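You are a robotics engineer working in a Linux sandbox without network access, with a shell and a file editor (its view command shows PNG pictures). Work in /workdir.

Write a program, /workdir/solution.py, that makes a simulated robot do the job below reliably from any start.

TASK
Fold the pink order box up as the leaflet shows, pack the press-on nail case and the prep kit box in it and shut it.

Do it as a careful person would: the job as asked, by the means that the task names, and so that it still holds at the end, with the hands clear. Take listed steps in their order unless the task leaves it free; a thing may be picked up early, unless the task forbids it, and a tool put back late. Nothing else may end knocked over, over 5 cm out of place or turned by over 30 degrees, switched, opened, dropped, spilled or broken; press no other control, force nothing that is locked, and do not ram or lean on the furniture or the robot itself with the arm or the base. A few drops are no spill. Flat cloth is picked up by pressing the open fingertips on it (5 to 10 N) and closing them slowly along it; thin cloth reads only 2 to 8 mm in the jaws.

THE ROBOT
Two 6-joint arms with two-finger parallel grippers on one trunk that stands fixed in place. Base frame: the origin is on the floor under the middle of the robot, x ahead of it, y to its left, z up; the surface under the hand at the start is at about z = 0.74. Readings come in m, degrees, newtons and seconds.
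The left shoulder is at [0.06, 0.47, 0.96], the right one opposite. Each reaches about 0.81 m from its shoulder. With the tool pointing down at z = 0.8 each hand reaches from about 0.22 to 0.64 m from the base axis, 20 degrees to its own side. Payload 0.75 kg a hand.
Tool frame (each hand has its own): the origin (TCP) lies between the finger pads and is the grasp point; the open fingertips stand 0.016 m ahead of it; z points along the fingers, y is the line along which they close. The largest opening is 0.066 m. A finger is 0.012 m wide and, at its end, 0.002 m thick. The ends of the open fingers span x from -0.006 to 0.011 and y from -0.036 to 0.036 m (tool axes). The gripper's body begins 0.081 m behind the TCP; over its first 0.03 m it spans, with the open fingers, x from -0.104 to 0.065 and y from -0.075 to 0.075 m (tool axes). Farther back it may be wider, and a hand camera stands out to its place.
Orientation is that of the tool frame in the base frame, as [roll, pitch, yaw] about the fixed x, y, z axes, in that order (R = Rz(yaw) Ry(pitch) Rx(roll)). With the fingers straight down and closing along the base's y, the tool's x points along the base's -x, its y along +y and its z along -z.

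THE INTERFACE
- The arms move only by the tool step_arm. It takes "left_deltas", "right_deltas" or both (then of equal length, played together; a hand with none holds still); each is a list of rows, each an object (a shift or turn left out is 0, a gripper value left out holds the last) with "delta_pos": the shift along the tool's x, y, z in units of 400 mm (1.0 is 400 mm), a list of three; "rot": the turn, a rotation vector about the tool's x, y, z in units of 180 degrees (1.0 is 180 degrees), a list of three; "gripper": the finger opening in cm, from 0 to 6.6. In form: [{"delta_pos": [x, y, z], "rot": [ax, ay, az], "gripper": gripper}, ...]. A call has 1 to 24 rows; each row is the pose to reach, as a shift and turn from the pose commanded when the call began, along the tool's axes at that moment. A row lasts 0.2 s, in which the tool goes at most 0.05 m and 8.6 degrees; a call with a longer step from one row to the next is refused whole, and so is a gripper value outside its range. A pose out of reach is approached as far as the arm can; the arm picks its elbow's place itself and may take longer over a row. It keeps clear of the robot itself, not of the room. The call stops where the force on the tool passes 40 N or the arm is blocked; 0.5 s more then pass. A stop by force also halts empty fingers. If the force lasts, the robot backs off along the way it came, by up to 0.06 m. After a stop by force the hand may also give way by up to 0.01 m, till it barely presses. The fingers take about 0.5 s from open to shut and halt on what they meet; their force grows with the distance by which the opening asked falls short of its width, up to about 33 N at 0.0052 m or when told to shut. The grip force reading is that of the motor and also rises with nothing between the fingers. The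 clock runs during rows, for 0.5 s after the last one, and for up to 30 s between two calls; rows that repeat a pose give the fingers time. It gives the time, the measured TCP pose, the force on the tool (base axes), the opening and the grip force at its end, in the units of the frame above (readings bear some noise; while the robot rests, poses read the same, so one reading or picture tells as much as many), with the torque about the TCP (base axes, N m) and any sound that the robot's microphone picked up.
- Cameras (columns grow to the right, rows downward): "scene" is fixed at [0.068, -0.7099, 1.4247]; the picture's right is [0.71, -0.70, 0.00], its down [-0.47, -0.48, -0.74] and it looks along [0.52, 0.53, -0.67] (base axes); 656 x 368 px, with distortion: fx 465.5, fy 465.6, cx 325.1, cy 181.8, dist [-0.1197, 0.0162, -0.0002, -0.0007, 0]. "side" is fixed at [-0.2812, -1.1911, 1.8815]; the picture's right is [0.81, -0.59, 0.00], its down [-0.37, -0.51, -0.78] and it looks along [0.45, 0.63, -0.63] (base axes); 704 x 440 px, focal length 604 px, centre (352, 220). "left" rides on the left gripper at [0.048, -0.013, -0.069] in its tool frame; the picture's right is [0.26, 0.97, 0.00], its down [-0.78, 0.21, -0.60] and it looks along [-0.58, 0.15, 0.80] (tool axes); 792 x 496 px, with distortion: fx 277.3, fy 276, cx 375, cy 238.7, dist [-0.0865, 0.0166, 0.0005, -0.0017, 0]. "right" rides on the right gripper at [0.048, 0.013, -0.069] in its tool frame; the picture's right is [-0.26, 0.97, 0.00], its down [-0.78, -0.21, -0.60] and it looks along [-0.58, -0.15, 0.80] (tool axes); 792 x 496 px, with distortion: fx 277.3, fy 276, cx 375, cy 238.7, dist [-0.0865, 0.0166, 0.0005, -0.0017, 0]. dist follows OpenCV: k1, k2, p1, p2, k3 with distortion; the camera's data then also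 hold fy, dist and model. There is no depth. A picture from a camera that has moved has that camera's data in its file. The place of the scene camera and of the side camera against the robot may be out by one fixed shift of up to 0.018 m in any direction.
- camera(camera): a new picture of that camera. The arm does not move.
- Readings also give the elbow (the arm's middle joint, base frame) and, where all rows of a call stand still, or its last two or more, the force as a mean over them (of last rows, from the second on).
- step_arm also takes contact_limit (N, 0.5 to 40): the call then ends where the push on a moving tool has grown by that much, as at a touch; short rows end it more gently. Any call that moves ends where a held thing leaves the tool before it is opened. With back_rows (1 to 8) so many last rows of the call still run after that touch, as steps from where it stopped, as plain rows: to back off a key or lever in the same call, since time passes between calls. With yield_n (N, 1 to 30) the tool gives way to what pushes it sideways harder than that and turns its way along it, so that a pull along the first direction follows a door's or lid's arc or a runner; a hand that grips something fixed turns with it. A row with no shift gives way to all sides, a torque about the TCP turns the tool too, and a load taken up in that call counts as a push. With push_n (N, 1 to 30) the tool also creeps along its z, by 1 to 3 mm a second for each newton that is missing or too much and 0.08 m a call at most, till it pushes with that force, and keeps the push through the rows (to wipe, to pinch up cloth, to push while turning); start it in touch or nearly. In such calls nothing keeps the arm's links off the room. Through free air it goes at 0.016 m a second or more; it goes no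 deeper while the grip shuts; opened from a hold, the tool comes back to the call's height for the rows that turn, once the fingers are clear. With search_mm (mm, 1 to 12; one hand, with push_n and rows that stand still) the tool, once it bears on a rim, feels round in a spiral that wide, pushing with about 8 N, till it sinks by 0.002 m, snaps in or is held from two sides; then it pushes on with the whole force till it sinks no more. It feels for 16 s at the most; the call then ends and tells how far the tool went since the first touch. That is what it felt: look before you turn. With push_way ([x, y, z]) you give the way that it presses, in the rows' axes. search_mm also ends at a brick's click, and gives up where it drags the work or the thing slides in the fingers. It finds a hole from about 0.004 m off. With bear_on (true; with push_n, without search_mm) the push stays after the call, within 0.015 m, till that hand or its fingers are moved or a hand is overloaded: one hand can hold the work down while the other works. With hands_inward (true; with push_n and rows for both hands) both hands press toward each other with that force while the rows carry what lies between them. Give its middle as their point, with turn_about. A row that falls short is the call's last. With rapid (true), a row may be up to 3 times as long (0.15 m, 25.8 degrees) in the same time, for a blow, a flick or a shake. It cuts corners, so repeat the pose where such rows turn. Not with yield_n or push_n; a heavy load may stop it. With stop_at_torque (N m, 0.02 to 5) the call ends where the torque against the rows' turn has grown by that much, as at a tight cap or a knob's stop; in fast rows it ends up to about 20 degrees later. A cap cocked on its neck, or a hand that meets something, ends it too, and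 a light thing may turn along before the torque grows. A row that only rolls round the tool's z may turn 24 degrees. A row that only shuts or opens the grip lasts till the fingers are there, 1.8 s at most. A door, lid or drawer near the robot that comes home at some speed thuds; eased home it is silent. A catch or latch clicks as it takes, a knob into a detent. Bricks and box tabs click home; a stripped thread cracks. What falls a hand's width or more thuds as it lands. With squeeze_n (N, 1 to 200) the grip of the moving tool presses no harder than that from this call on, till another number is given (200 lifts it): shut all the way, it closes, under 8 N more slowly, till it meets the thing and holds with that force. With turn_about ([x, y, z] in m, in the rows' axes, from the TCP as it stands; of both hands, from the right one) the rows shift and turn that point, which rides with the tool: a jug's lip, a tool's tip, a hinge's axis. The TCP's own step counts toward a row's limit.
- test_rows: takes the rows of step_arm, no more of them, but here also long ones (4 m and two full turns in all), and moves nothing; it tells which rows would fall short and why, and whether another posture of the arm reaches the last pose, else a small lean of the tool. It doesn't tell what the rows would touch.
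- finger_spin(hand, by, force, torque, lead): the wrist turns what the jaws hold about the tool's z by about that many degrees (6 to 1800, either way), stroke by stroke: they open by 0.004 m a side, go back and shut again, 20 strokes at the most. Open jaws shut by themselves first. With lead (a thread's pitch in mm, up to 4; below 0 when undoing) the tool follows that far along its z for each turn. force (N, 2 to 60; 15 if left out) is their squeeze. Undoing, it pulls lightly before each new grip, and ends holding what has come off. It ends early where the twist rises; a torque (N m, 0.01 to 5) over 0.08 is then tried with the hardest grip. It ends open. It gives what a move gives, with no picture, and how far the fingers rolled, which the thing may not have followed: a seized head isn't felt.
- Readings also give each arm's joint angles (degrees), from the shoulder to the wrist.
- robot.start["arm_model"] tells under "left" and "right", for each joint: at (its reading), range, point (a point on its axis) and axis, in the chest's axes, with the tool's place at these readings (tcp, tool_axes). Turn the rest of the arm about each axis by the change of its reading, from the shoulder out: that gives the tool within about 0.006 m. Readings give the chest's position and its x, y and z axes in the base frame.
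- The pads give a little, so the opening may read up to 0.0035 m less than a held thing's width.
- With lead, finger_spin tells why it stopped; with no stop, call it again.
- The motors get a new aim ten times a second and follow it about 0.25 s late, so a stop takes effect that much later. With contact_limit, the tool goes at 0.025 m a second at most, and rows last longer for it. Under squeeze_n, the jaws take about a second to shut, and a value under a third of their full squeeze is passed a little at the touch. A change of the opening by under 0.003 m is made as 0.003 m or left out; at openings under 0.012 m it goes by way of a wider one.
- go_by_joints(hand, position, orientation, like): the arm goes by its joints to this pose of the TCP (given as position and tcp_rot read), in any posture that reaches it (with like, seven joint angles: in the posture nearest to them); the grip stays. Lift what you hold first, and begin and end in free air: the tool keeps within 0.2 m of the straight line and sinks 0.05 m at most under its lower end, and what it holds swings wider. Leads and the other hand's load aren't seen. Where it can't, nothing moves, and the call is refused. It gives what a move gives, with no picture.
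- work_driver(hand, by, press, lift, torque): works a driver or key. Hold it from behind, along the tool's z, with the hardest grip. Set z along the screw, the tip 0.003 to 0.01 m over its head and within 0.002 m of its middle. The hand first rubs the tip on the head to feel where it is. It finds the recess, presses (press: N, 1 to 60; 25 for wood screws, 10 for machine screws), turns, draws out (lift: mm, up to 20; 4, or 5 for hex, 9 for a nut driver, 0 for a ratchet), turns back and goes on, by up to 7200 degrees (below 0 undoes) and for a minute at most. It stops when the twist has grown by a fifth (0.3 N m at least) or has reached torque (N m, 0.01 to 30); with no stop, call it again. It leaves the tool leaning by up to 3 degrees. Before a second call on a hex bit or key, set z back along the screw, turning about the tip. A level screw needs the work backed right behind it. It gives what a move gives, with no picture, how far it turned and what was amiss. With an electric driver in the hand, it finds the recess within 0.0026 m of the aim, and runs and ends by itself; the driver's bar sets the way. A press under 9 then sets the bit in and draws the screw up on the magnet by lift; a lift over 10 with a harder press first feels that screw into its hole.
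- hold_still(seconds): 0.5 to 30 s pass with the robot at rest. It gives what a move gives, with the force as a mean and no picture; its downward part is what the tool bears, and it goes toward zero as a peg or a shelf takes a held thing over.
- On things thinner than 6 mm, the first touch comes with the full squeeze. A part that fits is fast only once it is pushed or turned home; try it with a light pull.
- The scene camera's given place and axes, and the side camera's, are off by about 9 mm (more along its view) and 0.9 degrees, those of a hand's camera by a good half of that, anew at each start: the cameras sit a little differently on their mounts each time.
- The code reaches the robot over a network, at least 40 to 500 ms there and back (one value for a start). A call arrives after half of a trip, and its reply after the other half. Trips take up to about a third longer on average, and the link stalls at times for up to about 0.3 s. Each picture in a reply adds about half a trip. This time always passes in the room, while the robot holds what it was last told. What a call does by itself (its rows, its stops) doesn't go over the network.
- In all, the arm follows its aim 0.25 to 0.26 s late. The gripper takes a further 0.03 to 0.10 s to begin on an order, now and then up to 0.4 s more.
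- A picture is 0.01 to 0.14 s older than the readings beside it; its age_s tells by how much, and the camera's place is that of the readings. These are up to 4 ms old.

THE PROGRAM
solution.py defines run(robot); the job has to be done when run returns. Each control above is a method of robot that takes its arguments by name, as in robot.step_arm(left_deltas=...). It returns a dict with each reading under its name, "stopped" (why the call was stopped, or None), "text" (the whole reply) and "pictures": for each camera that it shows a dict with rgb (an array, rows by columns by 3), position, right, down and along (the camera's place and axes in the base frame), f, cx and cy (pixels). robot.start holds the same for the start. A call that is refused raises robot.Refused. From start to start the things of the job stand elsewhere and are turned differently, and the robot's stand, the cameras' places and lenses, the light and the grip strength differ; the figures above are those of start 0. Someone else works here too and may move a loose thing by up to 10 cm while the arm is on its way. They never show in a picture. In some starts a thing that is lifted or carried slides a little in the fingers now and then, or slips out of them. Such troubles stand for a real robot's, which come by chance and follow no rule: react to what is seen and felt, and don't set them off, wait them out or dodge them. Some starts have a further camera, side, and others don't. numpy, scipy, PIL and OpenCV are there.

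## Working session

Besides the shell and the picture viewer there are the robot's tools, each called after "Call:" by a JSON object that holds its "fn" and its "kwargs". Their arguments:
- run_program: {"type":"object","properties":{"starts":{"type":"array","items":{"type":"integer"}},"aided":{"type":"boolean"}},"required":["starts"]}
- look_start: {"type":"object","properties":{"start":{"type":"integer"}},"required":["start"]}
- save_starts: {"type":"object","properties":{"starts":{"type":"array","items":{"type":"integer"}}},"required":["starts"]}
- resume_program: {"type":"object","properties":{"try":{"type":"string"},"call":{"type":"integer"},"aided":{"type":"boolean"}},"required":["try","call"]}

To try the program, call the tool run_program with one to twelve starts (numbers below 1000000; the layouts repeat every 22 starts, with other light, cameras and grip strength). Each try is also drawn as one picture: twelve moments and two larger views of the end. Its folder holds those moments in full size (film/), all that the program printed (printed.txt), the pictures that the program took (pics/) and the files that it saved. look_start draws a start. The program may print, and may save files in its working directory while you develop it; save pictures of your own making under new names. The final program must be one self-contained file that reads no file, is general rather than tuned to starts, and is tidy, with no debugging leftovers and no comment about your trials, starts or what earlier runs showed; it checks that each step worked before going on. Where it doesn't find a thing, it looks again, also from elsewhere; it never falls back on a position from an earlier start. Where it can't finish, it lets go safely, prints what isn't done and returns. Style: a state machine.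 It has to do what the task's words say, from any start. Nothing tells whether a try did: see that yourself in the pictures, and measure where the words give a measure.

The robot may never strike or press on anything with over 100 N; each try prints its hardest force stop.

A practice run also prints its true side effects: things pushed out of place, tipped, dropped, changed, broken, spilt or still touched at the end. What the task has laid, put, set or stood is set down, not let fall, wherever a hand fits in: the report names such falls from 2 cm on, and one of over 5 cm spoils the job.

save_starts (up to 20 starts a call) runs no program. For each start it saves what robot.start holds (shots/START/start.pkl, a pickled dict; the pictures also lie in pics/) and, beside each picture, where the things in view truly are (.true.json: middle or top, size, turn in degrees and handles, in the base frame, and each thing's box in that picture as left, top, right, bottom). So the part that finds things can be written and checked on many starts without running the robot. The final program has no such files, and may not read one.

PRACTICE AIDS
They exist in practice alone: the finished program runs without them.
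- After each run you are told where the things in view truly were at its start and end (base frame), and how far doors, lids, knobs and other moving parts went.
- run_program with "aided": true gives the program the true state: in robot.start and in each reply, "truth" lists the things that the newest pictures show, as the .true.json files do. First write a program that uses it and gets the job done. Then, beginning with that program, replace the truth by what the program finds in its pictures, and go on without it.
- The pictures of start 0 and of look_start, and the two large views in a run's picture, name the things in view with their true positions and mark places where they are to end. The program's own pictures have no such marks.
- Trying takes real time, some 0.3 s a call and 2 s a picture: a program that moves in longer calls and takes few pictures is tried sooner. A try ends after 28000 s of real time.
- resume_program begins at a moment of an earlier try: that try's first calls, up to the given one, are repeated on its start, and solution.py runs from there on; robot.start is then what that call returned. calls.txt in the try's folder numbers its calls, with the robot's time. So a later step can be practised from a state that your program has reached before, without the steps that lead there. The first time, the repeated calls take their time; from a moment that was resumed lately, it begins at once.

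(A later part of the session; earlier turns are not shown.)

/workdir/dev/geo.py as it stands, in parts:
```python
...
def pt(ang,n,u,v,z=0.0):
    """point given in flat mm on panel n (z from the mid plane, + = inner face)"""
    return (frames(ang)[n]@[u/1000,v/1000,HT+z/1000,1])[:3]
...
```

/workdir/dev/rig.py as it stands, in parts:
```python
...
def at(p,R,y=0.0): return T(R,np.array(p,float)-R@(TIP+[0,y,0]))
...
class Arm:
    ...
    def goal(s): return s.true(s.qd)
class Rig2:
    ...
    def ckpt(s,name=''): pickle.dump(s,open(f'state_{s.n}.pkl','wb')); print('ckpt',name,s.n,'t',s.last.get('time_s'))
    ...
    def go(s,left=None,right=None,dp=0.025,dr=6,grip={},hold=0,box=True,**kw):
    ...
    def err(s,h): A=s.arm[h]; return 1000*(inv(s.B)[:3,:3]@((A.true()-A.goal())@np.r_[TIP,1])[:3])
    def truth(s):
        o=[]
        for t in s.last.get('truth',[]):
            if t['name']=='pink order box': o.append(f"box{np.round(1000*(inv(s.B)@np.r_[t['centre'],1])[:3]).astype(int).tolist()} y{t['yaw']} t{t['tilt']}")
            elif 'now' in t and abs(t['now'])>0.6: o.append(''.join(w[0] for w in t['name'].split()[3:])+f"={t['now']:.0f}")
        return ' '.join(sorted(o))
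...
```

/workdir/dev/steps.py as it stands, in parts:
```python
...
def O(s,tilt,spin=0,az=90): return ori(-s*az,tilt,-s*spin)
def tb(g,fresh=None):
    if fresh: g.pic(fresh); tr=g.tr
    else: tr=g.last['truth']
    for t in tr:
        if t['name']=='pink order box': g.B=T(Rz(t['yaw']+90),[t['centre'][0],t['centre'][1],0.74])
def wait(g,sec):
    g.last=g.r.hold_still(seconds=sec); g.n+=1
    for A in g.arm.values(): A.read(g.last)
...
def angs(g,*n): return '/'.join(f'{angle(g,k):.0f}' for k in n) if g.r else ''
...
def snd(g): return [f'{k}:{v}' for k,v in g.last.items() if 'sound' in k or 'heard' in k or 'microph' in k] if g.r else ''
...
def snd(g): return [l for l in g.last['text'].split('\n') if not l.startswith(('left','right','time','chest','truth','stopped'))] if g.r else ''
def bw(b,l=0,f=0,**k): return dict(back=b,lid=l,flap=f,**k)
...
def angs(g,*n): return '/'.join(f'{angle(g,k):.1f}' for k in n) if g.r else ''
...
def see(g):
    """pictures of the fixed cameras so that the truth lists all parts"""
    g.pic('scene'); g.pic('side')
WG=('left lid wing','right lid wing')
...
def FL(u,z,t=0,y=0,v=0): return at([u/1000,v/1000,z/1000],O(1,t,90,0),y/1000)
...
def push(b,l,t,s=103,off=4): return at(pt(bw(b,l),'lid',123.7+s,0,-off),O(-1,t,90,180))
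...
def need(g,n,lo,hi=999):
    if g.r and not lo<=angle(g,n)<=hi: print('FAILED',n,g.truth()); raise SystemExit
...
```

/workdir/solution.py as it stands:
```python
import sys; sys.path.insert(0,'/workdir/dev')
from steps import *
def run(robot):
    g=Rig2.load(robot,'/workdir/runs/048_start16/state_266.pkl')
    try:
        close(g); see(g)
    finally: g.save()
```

```bash
cd /workdir; sed -n 261,502p dev/steps.py; cat dev/dry.py
```

```text
    wait(g,5)
    g.go(right=[flap_pose(b,3,0,24) for b in np.linspace(98,22,10)],free=False); print(angs(g,*BW))
    for f0,f1 in((0,60),(60,fmax)):
        g.go(right=[flap_pose(22-10*f/fmax,0,f,24) for f in np.linspace(f0,f1,7)[1:]],hold=1,free=False); print(g.err('right'),angs(g,*BW))
    wait(g,3)
    g.go(right=[flap_pose(b,0,f,24) for b,f in zip(np.linspace(12,32,6),np.linspace(fmax,62,6))],free=False)
    g.go(right=flap_pose(32,0,62,24),grip={'right':0.05},hold=3,free=False); g.go(right=flap_pose(32,0,62,-25)); print('rest',g.truth()); g.ang.update(bw(32,0,62))
def crush_flap(g,dw=10):
    b,l=(angle(g,BW[0]),angle(g,BW[1])) if g.r else (32,0); g.skip=('front','top','inner','lid','flap')
    P=lambda d,h=30:at(pt(bw(b,l),'lid',246.9-d,0,h/2-3),O(-1,90-b-l,90,180))
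    g.go(right=[P(-60,130),P(-45)],grip={'right':0.034},hold=1); o=[]
    for d in(0,20,42): g.go(right=P(d),dp=0.008,free=False); o.append(angs(g,*BW))
    for h in(18,4): g.go(right=P(42,h),grip={'right':h/1000 if h>12 else 0},hold=3,squeeze_n=20,free=False); o.append(angs(g,*BW))
    wait(g,dw); o.append(angs(g,*BW)+f' w{g.arm["right"].w}')
    g.go(right=P(42,56),grip={'right':0.06},hold=2,free=False); g.go(right=P(-30,56)); print(*o,'rest',angs(g,*BW))
def back1(g,fmax=112,b1=2):
    A=g.arm['left']; G=inv(g.B)@A.goal(); g.skip=('front','top','inner','back','lid','flap')
    P=lambda u,z,t:at([u/1000,0,z/1000],O(-1,t,90,180))
    g.go(left=[G,T(None,[0,0,0.05])@G],right=[P(330,110,40),P(325,45,65),P(272,45,65)],grip={'right':0.06},hold=1)
    g.go(left=[G,(G,[0,0,-8])],right=[P(270,60,65),flap_pose(14,0,11,25)],free=False,hold=1)
    g.go(right=flap_pose(14,0,11,25),grip={'right':0},hold=5,squeeze_n=12,free=False); print('pinch',g.arm['right'].w,angs(g,*BW))
    g.go(right=[flap_pose(b,3,0,24) for b in np.linspace(14,98,14)[1:]],hold=1,free=False); print(angs(g,*BW))
    wait(g,2)
    g.go(right=[flap_pose(b,3,0,24) for b in np.linspace(98,22,10)]+[flap_pose(max(b1,22-f/2.5),0,f,24) for f in np.linspace(0,fmax,13)[1:]],hold=1,free=False); print(angs(g,*BW))
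    wait(g,3)
    g.go(right=[flap_pose(b,0,f,24) for b,f in zip(np.linspace(b1,16,6),np.linspace(fmax,62,6))],free=False)
    g.go(right=flap_pose(16,0,62,24),grip={'right':0.05},hold=3,free=False); g.go(right=flap_pose(16,0,62,-25)); print('rest',g.truth()); g.ang.update(bw(16,0,62))
def turn_back(g,x=0.34,y=0.0):
    A=g.arm['left']; G=inv(g.B)@A.goal(); B0=g.B.copy(); B1=T(Rz(0),[x,y,0.74]); U=T(None,[0,0,0.004])
    away(g,-1,y=0.3,z=0.92)
    g.go(left=[interp(B0,B1,f)@U@G for f in np.linspace(0,1,20)]+[B1@G],box=False,hold=1,dr=4,free=False); g.B=B1
    g.go(left=G,grip={'left':0.03},hold=3,free=False); g.go(left=T(None,[0,0,0.07])@G); print('turned',g.truth()); g.skip=(); away(g,1,y=0.25,x=0.4)
def wing(g,s,amax=160,dwell=10,u=0.2):
    h=H[s]; o=H[-s]; n='wing'+h[0].upper(); tb(g); b=angle(g,'back wall') if g.r else 16; g.skip=(n,'lid','flap','back')
    def arc(a,r,w,t=45): a=np.radians(a); return at([u,s*(0.0815+r*np.cos(a)),0.0018+r*np.sin(a)],O(s,t,90),s*w/2)
    R=O(-s,25,150,70); Hd=lambda b,z=0:at(pt(bw(b),'lid',170,-s*20,4+z),R)
    g.go(**{h:[T(None,[0,s*0.05,0.06])@arc(18,0.04,0.06),T(None,[0,s*0.05,0])@arc(18,0.04,0.06)],o:[Hd(b,80),Hd(b,15)]},grip={h:0.06,o:0})
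    g.go(**{h:arc(18,0.04,0.06)},hold=1)
    g.go(**{o:[Hd(k) for k in np.linspace(b,0,5)]+[(Hd(0),[0,0,-13])]},dp=0.008,hold=1,free=False); print('held',g.truth()); g.ang['back']=0
    g.go(**{h:[arc(30,0.039,0.06),arc(45,0.038,0.06)]},dp=0.006,free=False); g.go(**{h:arc(55,0.038,0.02)},grip={h:0.02},free=False); print(angs(g,h+' lid wing'))
    g.go(**{h:[arc(a,0.038,0.02) for a in np.linspace(65,amax,9)]},hold=1,free=False); print('over',g.truth(),g.arm[h].F)
    wait(g,dwell)
    g.go(**{h:[arc(a,0.038,0.02) for a in np.linspace(amax,55,7)]+[arc(45,0.1,0.02),arc(65,0.17,0.02)]},free=False); g.ang[n]=92
    g.go(**{o:[Hd(k) for k in np.linspace(0,b+3,5)]+[Hd(b,80)]},dp=0.012,free=False); g.ang['back']=b; print('rest',g.truth()); g.skip=()
def back1(g,fmax=135,b1=2,fr=76):
    A=g.arm['left']; G=inv(g.B)@A.goal(); g.skip=('front','top','inner','back','lid','flap')
    P=lambda u,z,t:at([u/1000,0,z/1000],O(-1,t,90,180))
    g.go(left=[G,T(None,[0,0,0.05])@G],right=[P(330,110,40),P(325,45,65),P(272,45,65)],grip={'right':0.06},hold=1)
    g.go(left=[G,(G,[0,0,-8])],right=[P(270,60,65),flap_pose(14,0,11,25)],free=False,hold=1)
    g.go(right=flap_pose(14,0,11,25),grip={'right':0},hold=5,squeeze_n=12,free=False); print('pinch',g.arm['right'].w,angs(g,*BW))
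    g.go(right=[flap_pose(b,3,0,24) for b in np.linspace(14,98,14)[1:]],hold=1,free=False); print(angs(g,*BW))
    wait(g,2); g.skip=('front','top','inner','flap','back')
    g.go(right=[flap_pose(b,3,0,24) for b in np.linspace(98,22,10)]+[flap_pose(max(b1,22-f/2.5),0,f,24) for f in np.linspace(0,min(fmax,110),13)[1:]],free=False); g.ang.update(bw(b1,0,110))
    g.go(right=[flap_pose(b1,0,f,24) for f in np.linspace(min(fmax,110),fmax,4)],hold=1,free=False); print(angs(g,*BW))
    wait(g,1)
    g.go(right=[flap_pose(b,0,f,24) for b,f in zip(np.linspace(b1,16,6),np.linspace(fmax,fr,6))],free=False)
    g.go(right=flap_pose(16,0,fr,24),grip={'right':0.05},hold=3,free=False); g.go(right=flap_pose(16,0,fr,-25)); print('rest',g.truth()); g.ang.update(bw(16,0,fr))
def wing(g,s,amax=162,dwell=15,u=0.2):
    h=H[s]; o=H[-s]; n='wing'+h[0].upper(); tb(g); b=angle(g,'back wall') if g.r else 16; g.skip=(n,'lid','flap','back')
    def arc(a,r,w,t=45): a=np.radians(a); return at([u,s*(0.0815+r*np.cos(a)),0.0018+r*np.sin(a)],O(s,t,90),s*w/2)
    R=O(-s,25,150,70); Hd=lambda b,z=0:at(pt(bw(b),'lid',170,-s*20,4+z),R)
    g.go(**{h:[T(None,[0,s*0.05,0.06])@arc(18,0.04,0.06),T(None,[0,s*0.05,0])@arc(18,0.04,0.06)],o:[Hd(b,80),Hd(b,15)]},grip={h:0.06,o:0})
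    g.go(**{h:arc(18,0.04,0.06)},hold=1); g.ang['back']=0
    g.go(**{o:[Hd(k) for k in np.linspace(b,0,5)]+[(Hd(0),[0,0,-13])]},dp=0.008,hold=1,free=False)
    g.go(**{h:[arc(30,0.039,0.06),arc(45,0.038,0.06)]},dp=0.006,free=False); g.go(**{h:arc(55,0.038,0.034)},grip={h:0.034},free=False)
    g.go(**{h:[arc(a,0.038,0.034) for a in np.linspace(65,amax,9)]},hold=1,free=False); print('over',g.truth(),g.arm[h].F)
    wait(g,dwell)
    g.go(**{h:[arc(a,0.038,0.034) for a in np.linspace(amax,75,7)]+[arc(60,0.1,0.034),arc(65,0.17,0.034)]},free=False); g.ang[n]=92
    g.go(**{o:[Hd(k) for k in np.linspace(0,b+3,5)]+[Hd(b,80)]},dp=0.012,free=False); g.ang['back']=b; print('rest',g.truth()); g.skip=()
def FL(u,z,t=0,y=0,v=0): return at([u/1000,v/1000,z/1000],O(1,t,90,0),y/1000)
def grab_front(g):
    tb(g); g.skip=('front','top','inner')
    g.go(left=[FL(-63.3,120),FL(-63.3,75)],grip={'left':0.035}); g.go(left=FL(-63.3,30),hold=1)
    g.go(left=FL(-63.3,30),grip={'left':0},hold=5,squeeze_n=200,free=False)
def turn(g,x,y,yaw):
    A=g.arm['left']; G=inv(g.B)@A.goal(); B0=g.B.copy(); B1=T(Rz(yaw),[x,y,0.74]); U=T(None,[0,0,0.004])
    g.go(left=[interp(B0,B1,f)@U@G for f in np.linspace(0,1,20)]+[B1@G],box=False,hold=1,dr=4,free=False); g.B=B1
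def let_go(g):
    G=inv(g.B)@g.arm['left'].goal(); g.go(left=G,grip={'left':0.03},hold=3,free=False); g.go(left=T(None,[0,0,0.07])@G); g.skip=()
def push(b,l,t,s=103,off=4): return at(pt(bw(b,l),'lid',123.7+s,0,-off),O(-1,t,90,180))
def raise2(g):
    b=angle(g,'back wall') if g.r else 14; G=inv(g.B)@g.arm['left'].goal(); g.skip=('front','top','inner','back','lid','flap')
    g.go(left=(G,[0,0,-8]),right=[push(b+12,0,55,200),push(b-3,0,55,150)],grip={'right':0}); g.go(right=push(b-3,0,55,122))
    g.go(right=[push(k,0,58,s) for k,s in zip(np.linspace(b,96,12),np.interp(np.linspace(b,96,12),[b,45],[112,103]))],hold=1,free=False); print('up',angs(g,*BW))
    wait(g,5)
    g.go(right=[push(k,0,58) for k in np.linspace(96,40,8)],free=False); print('rest',g.truth()); g.ang['back']=50
def close(g,t=38,w=14):
    tb(g); g.skip=('front','top','inner','back','lid','flap','wingL','wingR')
    g.go(left=[FL(-75,110,t,-w/2),FL(-62,70,t,-w/2)],grip={'left':w/1000}); g.go(left=[FL(-60,59,t,-w/2),(FL(-60,59,t,-w/2),[0,0,-11])],dp=0.004,hold=1,free=False); print(1000*g.tip('left',-w/2000),g.truth())
    for P in([(b,0,58) for b in(50,60,70,80,90)],[(90,l,58-l*0.6) for l in(10,20,30)],[(90,l,58-l*0.6) for l in(38,46)],[(90,l,58-l*0.6) for l in(52,58)],[(90,64,22)],[(90,70,20)],[(90,76,20)]):
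        g.go(right=[push(*p,s=90) for p in P],dp=0.012,hold=1,free=False); print(P[-1][:2],g.err('right'),angs(g,*BW,*WG),g.truth().split(' bw')[0],snd(g))
    see(g); g.ckpt('tucked')
    g.go(left=[FL(-60,60,t,-w/2),FL(-75,70,t,-w/2),FL(-140,120,t,-w/2)],free=False); print(angs(g,*BW,*WG))
    for P in(push(90,84,20,s=90),push(90,90,20,s=90),(push(90,90,20,s=90),[0,0,-8])):
        g.go(right=P,dp=0.005,hold=1,free=False); print(g.err('right'),angs(g,*BW,*WG),snd(g))
    wait(g,3); g.go(right=[push(90,90,20,s=90),push(90,90,20,s=90,off=80)],dp=0.015,free=False)
    for k in range(3): print(angs(g,*BW,*WG)); wait(g,5)
def flap_over(g,fr=76,fmax=168,dwell=20,t=-15):
    g.skip=('front','top','inner','flap','back','lid'); fl=90-t+26
    def P(b,f,off=0): return at(pt(bw(b,0,f),'flap',246.9+35,0,-3.5-off-12.6*np.tan(np.radians(np.clip(fl-b-f,0,50)))),O(-1,t,90,180))
    g.go(right=[T(None,[0.02,0,0.04])@P(16,fr),P(16,fr,8)],grip={'right':0})
    g.go(right=[P(b,f) for b,f in((16,fr),(10,fr+8),(4,fr+16),(0,fr+25),(0,115),(0,130))],dp=0.012,hold=1,free=False); print(angs(g,*BW))
    g.go(right=[P(0,f) for f in np.linspace(135,fmax,5)],dp=0.008,hold=1,free=False); print(angs(g,*BW),g.err('right'),g.arm['right'].F)
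    wait(g,dwell)
    g.go(right=[P(0,f) for f in np.linspace(fmax,110,6)]+[P(16,100),P(16,90,10),T(None,[0.02,0,0.05])@P(16,90,10)],free=False); print('rest',g.truth()); g.ang['flap']=100
def vee(b,l,tilt=None,f=104,w=40,beta=38,a=None,off=0):
    if tilt is None: tilt=180-b-l-beta
    if a is None: a=w*np.sin(np.radians(f-(180-b-l-tilt)))/np.sin(np.radians(f))
    R=O(-1,tilt,90,180); return at(pt(bw(b,l),'lid',246.9-a,0,-1.25)-R[:,2]*off/1000,R,-(w/2-0.44)/1000)
def close(g):
    b,l=(angle(g,BW[0]),angle(g,BW[1])) if g.r else (45,0); g.skip=('front','top','inner','lid','flap')
    def V(b,l,**k): return vee(b,l,min(68,180-b-l-np.interp(b+l,[60,135],[60,38])),**k)
    g.go(right=[V(b,l,off=50),V(b,l,off=12)],grip={'right':0.04})
    def run(P,**k): g.go(right=P,hold=1,free=False,**k); print(g.err('right'),angs(g,*BW,*WG),g.truth().split(' bw')[0],snd(g))
    run([V(b,l)],dp=0.006); run([V(k,(k-b)/(90-b)*8) for k in np.linspace(b,90,8)]); run([V(90,13)]); g.ang.update(bw(90,13,100))
    G=inv(g.B)@g.arm['left'].goal(); g.skip=('lid',); g.go(left=G,grip={'left':0.04},hold=3,free=False); print('let go',angs(g,*BW),g.truth().split(' bw')[0])
    g.go(left=[FL(-61,32,18),FL(-62,42,30),FL(-68,62,36),FL(-76,80,36),FL(-190,110,30)]); g.ckpt('vee'); g.skip=('lid','flap')
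    for ls in((18,26,32),(38,44),(50,56),(62,66),(70,74)): run([V(89,l) for l in ls],dp=0.008); g.ang['lid']=ls[-1]
    see(g); g.ckpt('tucked')
    for l,t,a in((80,-5,35),(85,8,32),(89,18,30)): run([vee(89,l,t,a=a)],dp=0.005)
    run([(vee(90,90,18,a=30),[0,0,-10])],dp=0.005)
    wait(g,3); g.go(right=[vee(90,90,18,a=30),T(None,[0,0,0.1])@vee(90,90,18,a=30)],dp=0.015,free=False)
    for k in range(3): print(angs(g,*BW,*WG)); wait(g,5)
def need(g,n,lo,hi=999):
    if g.r and not lo<=angle(g,n)<=hi: print('FAILED',n,g.truth()); raise SystemExit
def flap_over(g,fr=76,fmax=168,dwell=20,t=-12):
    b0=angle(g,'back wall') if g.r else 11; G=inv(g.B)@g.arm['left'].goal()
    g.skip=('front','top','inner','flap','back','lid'); fl=90-t+26
    def P(b,f,off=0): return at(pt(bw(b,0,f),'flap',246.9+35,0,-3.5-off-12.6*np.tan(np.radians(np.clip(fl-b-f,0,50)))),O(-1,t,90,180))
    g.go(left=(G,[0,0,-8]),right=[T(None,[0.03,0,0.08])@P(b0,fr),P(b0,fr,8)],grip={'right':0})
    g.go(right=[P(b,f) for b,f in((b0,fr),(b0*.6,fr+8),(b0*.25,fr+16),(0,fr+25),(0,115),(0,130))]+[P(0,f) for f in np.linspace(135,fmax,5)],dp=0.01,hold=1,free=False); print(angs(g,*BW),g.err('right'),g.arm['right'].F)
    wait(g,dwell)
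    g.go(right=[P(0,f) for f in np.linspace(fmax,110,6)]+[P(10,100),P(10,90,10),T(None,[0.03,0,0.03])@P(10,90,10)],free=False); print('rest',g.truth()); g.ang.update(flap=100,back=5)
def raise2(g):
    G=inv(g.B)@g.arm['left'].goal(); g.skip=('front','top','inner','back','lid','flap')
    g.go(left=T(None,[0,0,0.045])@G,right=[push(20,0,50,180),push(10,0,60,170)],grip={'right':0}); g.go(right=push(10,0,60,105))
    g.go(left=[G,(G,[0,0,-8])],right=[push(k,0,60,103) for k in np.linspace(10,96,12)],hold=1,free=False); print('up',angs(g,*BW))
    wait(g,5)
    g.go(right=[push(k,0,60) for k in np.linspace(96,38,8)],free=False); print('rest',g.truth()); g.ang['back']=45
def close(g,w=28,f=112):
    b,l=(angle(g,BW[0]),angle(g,BW[1])) if g.r else (45,0); g.skip=('front','top','inner','lid','flap')
    def V(b,l,**k): return vee(b,l,min(70,180-b-l-np.interp(b+l,[60,100],[55,32])),w=w,f=f,**k)
    g.go(right=[V(b,l,off=50),V(b,l,off=12)],grip={'right':w/1000})
    def run(P,**k): g.go(right=P,hold=1,free=False,**k); print(g.err('right'),angs(g,*BW,*WG),g.truth().split(' bw')[0],snd(g))
    run([V(b,l)],dp=0.006); run([V(k,(k-b)/(90-b)*8) for k in np.linspace(b,90,8)]+[V(90,13)]); g.ang.update(bw(90,13,110))
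    G=inv(g.B)@g.arm['left'].goal(); g.go(left=G,grip={'left':0.04},hold=3,free=False); g.skip=('lid','flap')
    g.go(left=[FL(-61,32,18),FL(-62,42,30),FL(-68,62,36),FL(-80,80,38),FL(-100,70,40)]); g.go(left=[FL(-80,35,42),FL(-69.5,35,42)],grip={'left':0},hold=1,dp=0.012); print('stop',angs(g,*BW),g.truth().split(' bw')[0]); g.ckpt('vee'); g.skip=('lid','flap','front')
    for ls in((18,26,32),(38,44),(50,56),(62,66),(70,74)): run([V(89,l) for l in ls],dp=0.008); g.ang['lid']=ls[-1]
    see(g); g.ckpt('tucked')
    for l,t,a in((80,-5,28),(85,8,28),(89,18,28)): run([vee(89,l,t,a=a,w=w)],dp=0.005)
    E=vee(90,90,18,a=28,w=w); run([(E,[0,0,-10])],dp=0.005)
    wait(g,3); g.go(right=[E,T(None,[0,0,0.1])@E],dp=0.015,free=False)
    for k in range(3): print(angs(g,*BW,*WG)); wait(g,5)
def close2(g,w=28,f=112):
    def V(b,l,**k): return vee(b,l,min(70,180-b-l-np.interp(b+l,[60,100],[55,32])),w=w,f=f,**k)
    def run(P,**k): g.go(right=P,hold=1,free=False,**k); print(g.err('right'),angs(g,*BW,*WG),g.truth().split(' bw')[0],snd(g))
    for ls in((18,26,32),(38,44),(50,54)): run([V(89,l) for l in ls],dp=0.008); g.ang['lid']=ls[-1]
    g.go(left=[FL(-100,45,42),FL(-190,100,35)]); print('stop gone',angs(g,*BW),g.truth().split(' bw')[0])
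    for ls in((62,66),(70,74)): run([V(89,l) for l in ls],dp=0.008); g.ang['lid']=ls[-1]
    see(g); g.ckpt('tucked')
    for l,t,a in((80,-5,28),(85,8,28),(89,18,28)): run([vee(89,l,t,a=a,w=w)],dp=0.005)
    E=vee(90,90,18,a=28,w=w); run([(E,[0,0,-10])],dp=0.005)
    wait(g,3); print(snd(g)); g.go(right=[E,T(None,[0,0,0.1])@E],dp=0.015,free=False)
    for k in range(3): print(angs(g,*BW,*WG)); wait(g,5)
def item(g,name):
    t=[t for t in g.last['truth'] if t['name']==name][0] if g.r else dict(centre=[.287,.24,.754],yaw=-87,size=[.112,.052,.015])
    return np.array(t['centre']),t['yaw'],t['size']
def pack(g,name,u,lean):
    c,yaw,size=item(g,name); w=size[1]; tb(g); g.skip=()
    R=Rz(yaw+90)@O(1,0,0); P=lambda z:at([c[0],c[1],z],R)
    g.go(left=[P(0.85),P(0.78)],box=False,grip={'left':min(0.066,w+0.018)}); g.go(left=P(0.751),box=False,hold=1,dp=0.015)
    g.go(left=P(0.751),box=False,grip={'left':0},hold=6,squeeze_n=6,free=False); print('grip',g.arm['left'].w)
    Rb=Ry(lean)@O(1,0,0); Q=lambda z,du=0:at([u+du,0,z],Rb); z=0.0025+0.005+w/2*np.sin(np.radians(abs(lean)))+0.001
    g.go(left=[P(0.83),g.B@Q(0.09,lean*0.001)],box=False,free=False); g.go(left=[Q(0.04,lean*0.0004),Q(z)],dp=0.012,hold=1,free=False)
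    g.go(left=Q(z),grip={'left':w+0.005},hold=3,free=False); g.go(left=[Q(0.04,lean*0.0005),Q(0.10,lean*0.001)],dp=0.015,free=False); g.pic('left'); see(g)
    if g.r: c,yaw,_=item(g,name); print(name,1000*(inv(g.B)@np.r_[c,1])[:3],yaw,g.truth().split(' bw')[0])
def raise2(g):
    b=angle(g,'back wall') if g.r else 11; G=inv(g.B)@g.arm['left'].goal(); g.skip=('front','top','inner','back','lid','flap')
    g.go(left=(G,[0,0,-8]),right=[push(b+12,0,55,200),push(b-3,0,55,150)],grip={'right':0}); g.go(right=push(b-3,0,55,122))
    g.go(right=[push(k,0,58,s) for k,s in zip(np.linspace(b,96,12),np.interp(np.linspace(b,96,12),[b,45],[112,103]))],hold=1,free=False); print('up',angs(g,*BW))
    wait(g,3)
    g.go(right=[push(k,0,58) for k in np.linspace(96,38,8)],free=False); print('rest',g.truth()); g.ang['back']=45
def close(g,w=28,f=75):
    b,l=(angle(g,BW[0]),angle(g,BW[1])) if g.r else (45,0); g.skip=('front','top','inner','lid','flap'); tb(g)
    def V(b,l,**k): return vee(b,l,min(78,180-b-l-np.interp(b+l,[60,100],[50,30])),w=w,f=f,**k)
    g.go(right=[V(b,l,off=50),V(b,l,off=12)],grip={'right':w/1000})
    def run(P,**k): g.go(right=P,hold=1,free=False,**k); print(g.err('right'),angs(g,*BW,*WG),g.truth().split(' bw')[0],snd(g))
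    run([V(b,l)],dp=0.006); run([V(k,(k-b)/(90-b)*8) for k in np.linspace(b,90,8)]+[V(90,13)]); g.ang.update(bw(90,13,70))
    G=inv(g.B)@g.arm['left'].goal(); g.go(left=G,grip={'left':0.04},hold=3,free=False); g.skip=('lid',)
    g.go(left=[FL(-61,32,18),FL(-62,42,30),FL(-68,62,36),FL(-80,80,42),FL(-100,70,50)]); g.go(left=[FL(-80,42,55),FL(-69,42,55)],grip={'left':0},hold=1,dp=0.012); print('stop',angs(g,*BW),g.truth().split(' bw')[0]); g.skip=('lid','flap','front')
    for ls in((18,26,32),(38,44),(50,55)): run([V(89,l) for l in ls],dp=0.008); g.ang['lid']=ls[-1]
    g.ckpt('vee'); close2(g)
def rear(l,s,w,dt,b=89):
    """front fingertip on the lid at s from its hinge"""
    return at(pt(bw(b,l),'lid',123.7+s,0,-1.25),O(-1,180-b-l+dt,90,180),(w/2-0.44)/1000)
def close2(g,l0=55,fe=106):
    def run(P,L=None,**k): g.go(right=P,left=L,hold=1,free=False,**k); print(g.err('right'),g.err('left'),angs(g,*BW,*WG),g.truth().split(' bw')[0],snd(g))
    g.skip=('lid','flap','front','back')
    run([rear(l0,131,28,0),rear(l0,95,28,0)],dp=0.012); run([rear(l0,70,62,0),rear(l0,46,62,0),rear(l0,46,62,9),rear(l0,53,62,9)],dp=0.012,grip={'right':0.062})
    Fp=lambda l,f,r,off=0:at(pt(bw(89,l,f),'flap',246.9+r,0,-3-off),O(1,55,90,0))
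    g.go(left=[FL(-100,60,55),FL(-110,115,55),Fp(l0,56,34,12)]); g.go(left=Fp(l0,56,34,2),hold=1)
    for l,f in((57,68),(59,80),(61,92),(63,102),(66,fe),(69,fe)): run(rear(l,54,62,9),Fp(l,f,34),dp=0.006); g.ang.update(bw(89,l,f))
    run(rear(76,54,62,9),Fp(76,100,18),dp=0.006); see(g); g.ckpt('tucked')
    g.go(left=[FL(-90,85,55),FL(-190,110,35)]); g.ang.update(bw(89,90,88))
    for l in(82,87,92): run(rear(l,54,62,9),dp=0.004)
    E=rear(90,54,62,9); run([(E,[0,0,-10])],dp=0.005)
    wait(g,3); print(snd(g)); g.go(right=[E,T(None,[0.008,0,0.01])@E,T(None,[0.02,0,0.1])@E],dp=0.015,free=False); see(g)
    for k in range(3): print(angs(g,*BW,*WG)); wait(g,10)
def close2(g,l0=55,fe=106):
    def run(P,L=None,**k): g.go(right=P,left=L,hold=1,free=False,**k); print(g.err('right'),g.err('left'),angs(g,*BW,*WG),g.truth().split(' bw')[0],snd(g))
    g.skip=('lid','flap','front','back')
    run([rear(l0,131,28,-8),rear(l0,100,28,-12)],dp=0.012); run([rear(l0,80,64,-10),rear(l0,48,64,-10)],dp=0.012,grip={'right':0.064}); run([rear(l0,48,64,9),rear(l0,55,64,9)],dp=0.012)
    Fp=lambda l,f,r,off=0:at(pt(bw(89,l,f),'flap',246.9+r,0,-3-off),O(1,55,90,0))
    g.go(left=[FL(-100,60,55),FL(-110,115,55),Fp(l0,56,34,12)]); g.go(left=Fp(l0,56,34,2),hold=1)
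    for l,f in((57,68),(59,80),(61,92),(63,102),(66,fe),(69,fe)): run(rear(l,56,64,9),Fp(l,f,34),dp=0.006); g.ang.update(bw(89,l,f))
    run(rear(76,56,64,9),Fp(76,100,18),dp=0.006); see(g); g.ckpt('tucked'); need(g,'lid flap',75)
    g.go(left=[FL(-90,85,55),FL(-190,110,35)]); g.ang.update(bw(89,90,88))
    for l in(82,87,92): run(rear(l,56,64,9),dp=0.004)
    E=rear(90,56,64,9); run([(E,[0,0,-10])],dp=0.005)
    wait(g,3); print(snd(g)); g.go(right=[E,T(None,[0.008,0,0.01])@E,T(None,[0.03,0,0.1])@E],dp=0.015,free=False); see(g)
    for k in range(3): print(angs(g,*BW,*WG)); wait(g,10)
def corner(b,l,f,a=40,r=32,tmax=80,dt=0,off=0):
    A=bw(b,l,f); P1=pt(A,'lid',246.9-a,0,-1.25); P2=pt(A,'flap',246.9+r,0,-1.25); d=P2-P1; w=np.linalg.norm(d)+0.0009
    R=O(-1,min(tmax,180-np.degrees(np.arctan2(d[2],d[0]))%360)+dt,90,180); return at(P1-R[:,2]*off/1000,R,-(w/2-0.00044)),w
def close(g,f0=64):
    b,l=(angle(g,BW[0]),angle(g,BW[1])) if g.r else (43,0); g.skip=('front','top','inner','lid','flap'); tb(g)
    V=lambda b,l,f=f0,**k:corner(b,l,f,**k)[0]
    g.go(right=[V(b,l,off=50),V(b,l,off=12)],grip={'right':corner(b,l,f0)[1]})
    def run(P,**k): g.go(right=P,hold=1,free=False,**k); print(g.err('right'),g.arm['right'].w,angs(g,*BW,*WG),g.truth().split(' bw')[0],snd(g))
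    run([V(b,l)],dp=0.006); run([V(k,(k-b)/(90-b)*8) for k in np.linspace(b,90,8)]+[V(90,13)]); g.ang.update(bw(90,13,f0))
    G=inv(g.B)@g.arm['left'].goal(); g.go(left=G,grip={'left':0.04},hold=3,free=False); g.skip=('lid',)
    g.go(left=[FL(-61,32,18),FL(-62,42,30),FL(-68,62,36),FL(-80,80,42),FL(-100,70,50)]); g.go(left=[FL(-80,42,55),FL(-69,42,55)],grip={'left':0},hold=1,dp=0.012); print('stop',angs(g,*BW),g.truth().split(' bw')[0]); g.skip=('lid','flap','front')
    for ls in((18,26,32),(38,44,48)): run([V(89,l) for l in ls],dp=0.008); g.ang['lid']=ls[-1]
    g.go(left=[FL(-100,50,55),FL(-200,100,35)]); g.ckpt('vee'); close2(g)
def close2(g,fe=106):
    def run(P,**k): g.go(right=P,hold=1,free=False,**k); print(g.err('right'),g.arm['right'].w,angs(g,*BW,*WG),g.truth().split(' bw')[0],snd(g))
    for l,f in((52,75),(55,85),(58,93),(61,100),(64,fe),(71,fe)): G,w=corner(89,l,f); run(G,grip={'right':w},squeeze_n=200,dp=0.006); g.ang.update(bw(89,l,f))
    see(g); g.ckpt('tucked'); need(g,'lid flap',80)
    for l,dt in((75,14),(80,34),(85,50),(91,60)): run(corner(89,l,fe,dt=dt)[0],dp=0.005)
    E=corner(90,91,fe,dt=60)[0]; run([(E,[0,0,-8])],dp=0.005)
    wait(g,3); print(snd(g)); g.go(right=[E,T(None,[0,0,0.1])@E],dp=0.015,free=False); see(g)
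    for k in range(3): print(angs(g,*BW,*WG)); wait(g,10)
"""dry run of solution.run: perfect tracking, reports clearances"""
import sys; sys.path.insert(0,'/workdir/dev'); sys.path.insert(0,'/workdir')
import rig,geo,steps,builtins,traceback
from rig import *
worst={}; snaps=[]
def rows(s,paths,grip={},free=True,**kw):
    n=max(len(p) for p in paths.values()); tag=[f.name+str(f.lineno) for f in traceback.extract_stack() if f.filename.endswith(('steps.py','solution.py'))]; tag='/'.join(tag)
    for h,w in grip.items(): s.arm[h].w=w
    for i in range(n):
        for h,p in paths.items():
            A=s.arm[h]
            try: A.aim(*p[min(i,len(p)-1)]); A.q=A.qd.copy()
            except ValueError as e: worst.setdefault(tag,{})['IK',h]=-1
        if i%2==0 or i==n-1:
            hs={h:(inv(s.B)@A.true(),A.w) for h,A in s.arm.items()}
            for k,v in geo.clear(s.ang,hs,s.B,lim=0.005,skip=getattr(s,'skip',())).items():
                if k[0][1]=='f' and k[1] in('table','base'): continue
                d=worst.setdefault(tag,{}); d[k]=min(d.get(k,99),v)
    snaps.append((tag,dict(s.ang),hs)); return True
Rig2.rows=rows; Rig2.pic=lambda s,c:None; Rig2.ckpt=lambda s,n='':None; Rig2.save=lambda s:None; steps.tb=lambda *a:None; steps.angle=lambda *a:0; steps.wait=lambda *a:None
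_p=print; builtins.print=lambda *a,**k:None
import solution; solution.run(None); builtins.print=_p
for t,d in worst.items(): print(t,' '.join(f'{a}:{b}={v:.0f}' for (a,b),v in d.items()))
if len(sys.argv)>1: geo.show([geo.draw(a,h) for t,a,h in snaps if any(t.endswith(x) for x in sys.argv[1:])][:4])
```

Call:
{"fn": "resume_program", "kwargs": {"try": "runs/048_start16", "call": 266, "aided": true}}

```text
start 16: the program ran to its end; ended at 831 s after 17 calls; force stops 0; side effects: order box flap is still touched; picture: runs/050_start16/film.png
truly, at the start (base frame, m): pink order box middle [0.321, -0.055, 0.741], turned -88.0 degrees; press-on nail case middle [0.287, 0.24, 0.754], turned -87.0 degrees; pink order box inside top [0.323, -0.055, 0.743], turned -88.0 degrees; prep kit box middle [0.361, 0.24, 0.754], turned -95.0 degrees; pink order box back wall middle [0.416, -0.052, 0.741], turned to -0.0 degrees (shut 90.0, open 0.0); pink order box right side middle [0.325, -0.17, 0.741], turned to -0.0 degrees (shut 90.0, open 0.0); pink order box right back ear middle [0.417, -0.167, 0.741], turned to 0.0 degrees (shut 90.0, open 0.0); pink order box front wall middle [0.226, -0.058, 0.741], turned to -0.0 degrees (shut 90.0, open 0.0); pink order box right front ear middle [0.232, -0.173, 0.741], turned to -0.0 degrees (shut 90.0, open 0.0); pink order box left side middle [0.317, 0.06, 0.741], turned to -0.0 degrees (shut 90.0, open 0.0); pink order box wall top middle [0.194, -0.059, 0.741], turned to -0.0 degrees (shut 90.0, open 0.0); pink order box left back ear middle [0.41, 0.063, 0.741], turned to 0.0 degrees (shut 90.0, open 0.0); pink order box lid middle [0.506, -0.049, 0.741], turned to -0.0 degrees (shut 90.0, open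 0.0); pink order box inner wall middle [0.162, -0.06, 0.741], turned to -0.0 degrees (shut 90.0, open 0.0); pink order box left front ear middle [0.225, 0.057, 0.741], turned to -0.0 degrees (shut 90.0, open 0.0); pink order box right lid wing middle [0.512, -0.152, 0.741], turned to 0.0 degrees (shut 90.0, open 0.0)
truly, at the end (base frame, m): pink order box middle [0.327, -0.114, 0.741], turned 180.0 degrees; press-on nail case middle [0.328, -0.082, 0.751], turned 180.0 degrees; pink order box inside top [0.327, -0.115, 0.743], turned 180.0 degrees; prep kit box middle [0.329, -0.147, 0.751], turned -180.0 degrees; pink order box lid flap middle [0.327, -0.05, 0.812], turned to 72.8 degrees (shut 90.0, open 0.0); pink order box wall top middle [0.327, -0.05, 0.799], turned to 80.0 degrees (shut 90.0, open 0.0); pink order box inner wall middle [0.327, -0.054, 0.772], turned to 99.1 degrees (shut 90.0, open 0.0); pink order box front wall middle [0.327, -0.047, 0.77], turned to 89.6 degrees (shut 90.0, open 0.0); pink order box lid middle [0.327, -0.122, 0.815], turned to 75.4 degrees (shut 90.0, open 0.0); pink order box left lid wing middle [0.408, -0.114, 0.796], turned to 91.8 degrees (shut 90.0, open 0.0); pink order box right lid wing middle [0.246, -0.113, 0.796], turned to 94.4 degrees (shut 90.0, open 0.0); pink order box left side middle [0.413, -0.114, 0.77], turned to 89.5 degrees (shut 90.0, open 0.0); pink order box right side middle [0.24, -0.113, 0.77], turned to 89.5 degrees (shut 90.0, open 0.0); pink order box back wall middle [0.326, -0.181, 0.77], turned to 88.7 degrees (shut 90.0, open 0.0); pink order box left back ear middle [0.384, -0.177, 0.77], turned to 89.5 degrees (shut 90.0, open 0.0); pink order box right back ear middle [0.269,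 -0.177, 0.77], turned to 89.5 degrees (shut 90.0, open 0.0)
truly, parts that move: pink order box back wall turns from 90 (shut) to 0 (open) degrees: -0 at the start, -1.1 to 90.4 on the way, 88.7 at the end; pink order box right side turns from 90 (shut) to 0 (open) degrees: -0 at the start, -0 to 89.9 on the way, 89.5 at the end; pink order box right back ear turns from 90 (shut) to 0 (open) degrees: 0 at the start, 0 to 90 on the way, 89.5 at the end; pink order box front wall turns from 90 (shut) to 0 (open) degrees: -0 at the start, -0 to 90.3 on the way, 89.6 at the end; pink order box right front ear turns from 90 (shut) to 0 (open) degrees: -0 at the start, -0 to -0 on the way, -0 at the end; pink order box left side turns from 90 (shut) to 0 (open) degrees: -0 at the start, -0 to 90 on the way, 89.5 at the end; pink order box wall top turns from 90 (shut) to 0 (open) degrees: -0 at the start, -0 to 80.5 on the way, 80 at the end; pink order box left back ear turns from 90 (shut) to 0 (open) degrees: 0 at the start, 0 to 90 on the way, 89.5 at the end
[-0.8  1.7  1.2] 0.0642 45/3/94/92/94 box[0, 1, 1] y180.0 t0 
[ 0.8  1.9 -0.5] 0.0637 90/13/64/92/94 box[0, 1, 2] y180.0 t0 
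stop 90/14/63 box[0, 0, 2] y180.0 t0
[0.2 1.4 1.3] 0.0639 90/31/62/92/94 box[1, 0, 2] y180.0 t0 
[0.8 1.3 2.3] 0.0637 90/46/63/92/94 box[1, 0, 1] y180.0 t0 
ckpt vee 275 t 821.0
[-0.1  1.6  1.5] 0.0598 90/51/72/92/94 box[0, 0, 1] y180.0 t0 
[-0.9  1.6  2.1] 0.0561 90/56/75/92/94 box[3, 0, 1] y179.0 t0 
[-0.7  0.9  1.9] 0.0522 90/60/76/92/94 box[7, -1, 1] y180.0 t0 
[-0.9  1.   1.6] 0.0495 89/64/76/92/94 box[10, -1, 1] y180.0 t0 
[0.1 0.7 1. ] 0.0465 89/69/76/92/94 box[14, -1, 1] y180.0 t0 
[-0.3  1.   0.2] 0.0465 89/75/73/92/94 box[16, -1, 1] y180.0 t0 
ckpt tucked 283 t 829.9
FAILED lid flap box[16, -1, 1] y180.0 t0 bw=89 fw=90 iw=99 l=75 lbe=90 lf=73 llw=92 ls=90 rbe=90 rlw=94 rs=90 wt=80
```

```bash
cd /workdir; ls runs/050_start16 runs/050_start16/pics runs/050_start16/film
```

```text
runs/050_start16:
calls.txt
film
film.png
log.pkl
pics
printed.txt
solution.py
state_275.pkl
state_283.pkl

runs/050_start16/film:
00_573s.png
01_605s.png
02_637s.png
03_637s.png
04_672s.png
05_711s.png
06_748s.png
07_788s.png
08_830s.png
09_830s.png
10_830s.png
11_831s.png

runs/050_start16/pics:
322_side.json
322_side.png
339_scene.json
339_scene.png
340_side.json
340_side.png
```

View /workdir/runs/050_start16/film.png

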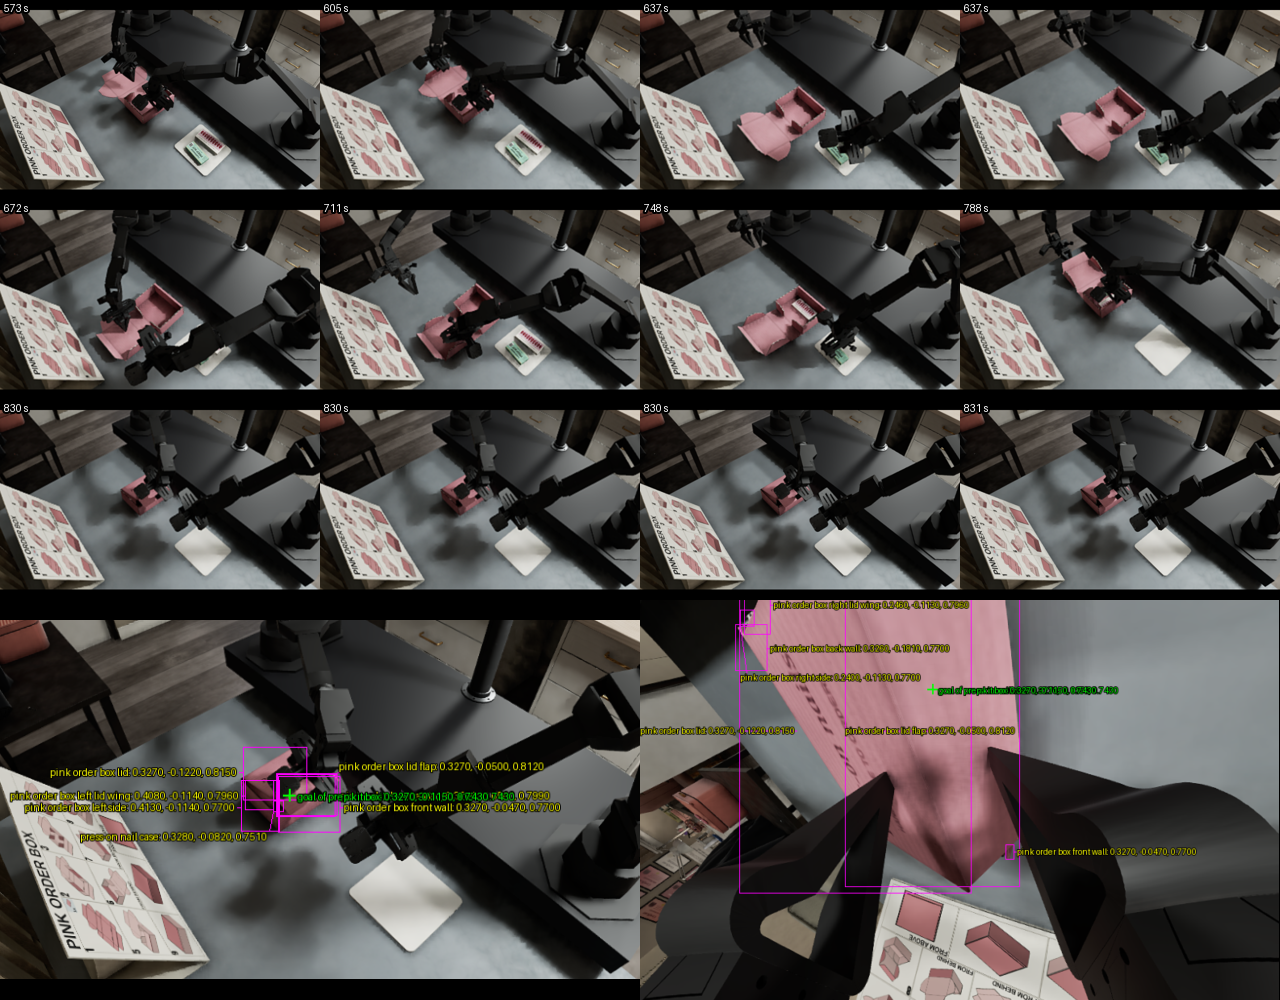

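```bash
cd /workdir; cat >> dev/steps.py <<'EOF'
def straddle(l,s=55,w=64,b=89.5,tmax=62,gap=1.0):
    """front fingertip on the lid at s from its hinge, rear fingertip behind the back wall"""
    P=pt(bw(b,l),'lid',123.7+s,0,-1.25); du=0.0680+gap/1000-P[0]; t=min(tmax,np.degrees(np.arccos(du*1000/(w-0.9))))
    return at(P,O(-1,t,90,180),(w/2-0.44)/1000)
def close(g,s=55,w=64,fe=106,r=29):
    g.skip=('front','top','inner','lid','flap','back'); tb(g)
    def run(P,L=None,**k): g.go(right=P,left=L,hold=1,free=False,**k); print(g.err('right'),g.err('left'),angs(g,*BW,*WG),g.truth().split(' bw')[0],snd(g))
    run([push(k,0,58) for k in np.linspace(45,88,7)]); g.ang.update(bw(89,0,58))
    run([straddle(-3,100,w),straddle(-3,s,w)],grip={'right':w/1000},dp=0.012)
    run([straddle(l,s,w) for l in(4,9,13)],dp=0.006); g.ang.update(bw(90,13,58))
    G=inv(g.B)@g.arm['left'].goal(); g.go(left=G,grip={'left':0.04},hold=3,free=False); g.skip=('lid',)
    g.go(left=[FL(-61,32,18),FL(-62,42,30),FL(-68,62,36),FL(-80,80,42),FL(-100,70,50)]); g.go(left=[FL(-80,42,55),FL(-69,42,55)],grip={'left':0},hold=1,dp=0.012); print('stop',angs(g,*BW),g.truth().split(' bw')[0]); g.skip=('lid','flap','front','back')
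    for ls in((18,26,32),(38,44,50,55)): run([straddle(l,s,w) for l in ls],dp=0.008); g.ang['lid']=ls[-1]
    g.ckpt('straddled'); tuck(g,s,w,fe,r)
def tuck(g,s=55,w=64,fe=106,r=29,l0=55):
    def run(P,L=None,**k): g.go(right=P,left=L,hold=1,free=False,**k); print(g.err('right'),g.err('left'),angs(g,*BW,*WG),g.truth().split(' bw')[0],snd(g))
    Fp=lambda l,f,off=0:at(pt(bw(89.5,l,f),'flap',246.9+r,0,-3-off),O(1,55,90,0))
    g.go(left=[FL(-100,55,55),FL(-112,115,55),Fp(l0,54,14)]); run(None,Fp(l0,54,2))
    for l,f in((56,68),(57,80),(59,92),(62,102),(65,fe),(72,fe-2)): run(straddle(l,s,w),Fp(l,f),dp=0.006); g.ang.update(bw(89,l,f))
    run(straddle(73,s,w),Fp(73,90,6),dp=0.006); see(g); g.ckpt('tucked'); need(g,'lid flap',85)
    g.go(left=[FL(-90,85,55),FL(-190,110,35)]); g.ang.update(bw(89,90,88))
    for l in(80,86,91): run(straddle(l,s,w,gap=3),dp=0.004)
    E=straddle(90,s,w,gap=3); run([(E,[0,0,-10])],dp=0.005)
    wait(g,3); print(snd(g)); g.go(right=[E,T(None,[0.004,0,0.01])@E,T(None,[0.03,0,0.1])@E],dp=0.015,free=False); see(g)
    for k in range(3): print(angs(g,*BW,*WG)); wait(g,10)
EOF
python3 dev/dry.py
```

```text
run6/close514 lf+:front=1 lf-:front=0
```

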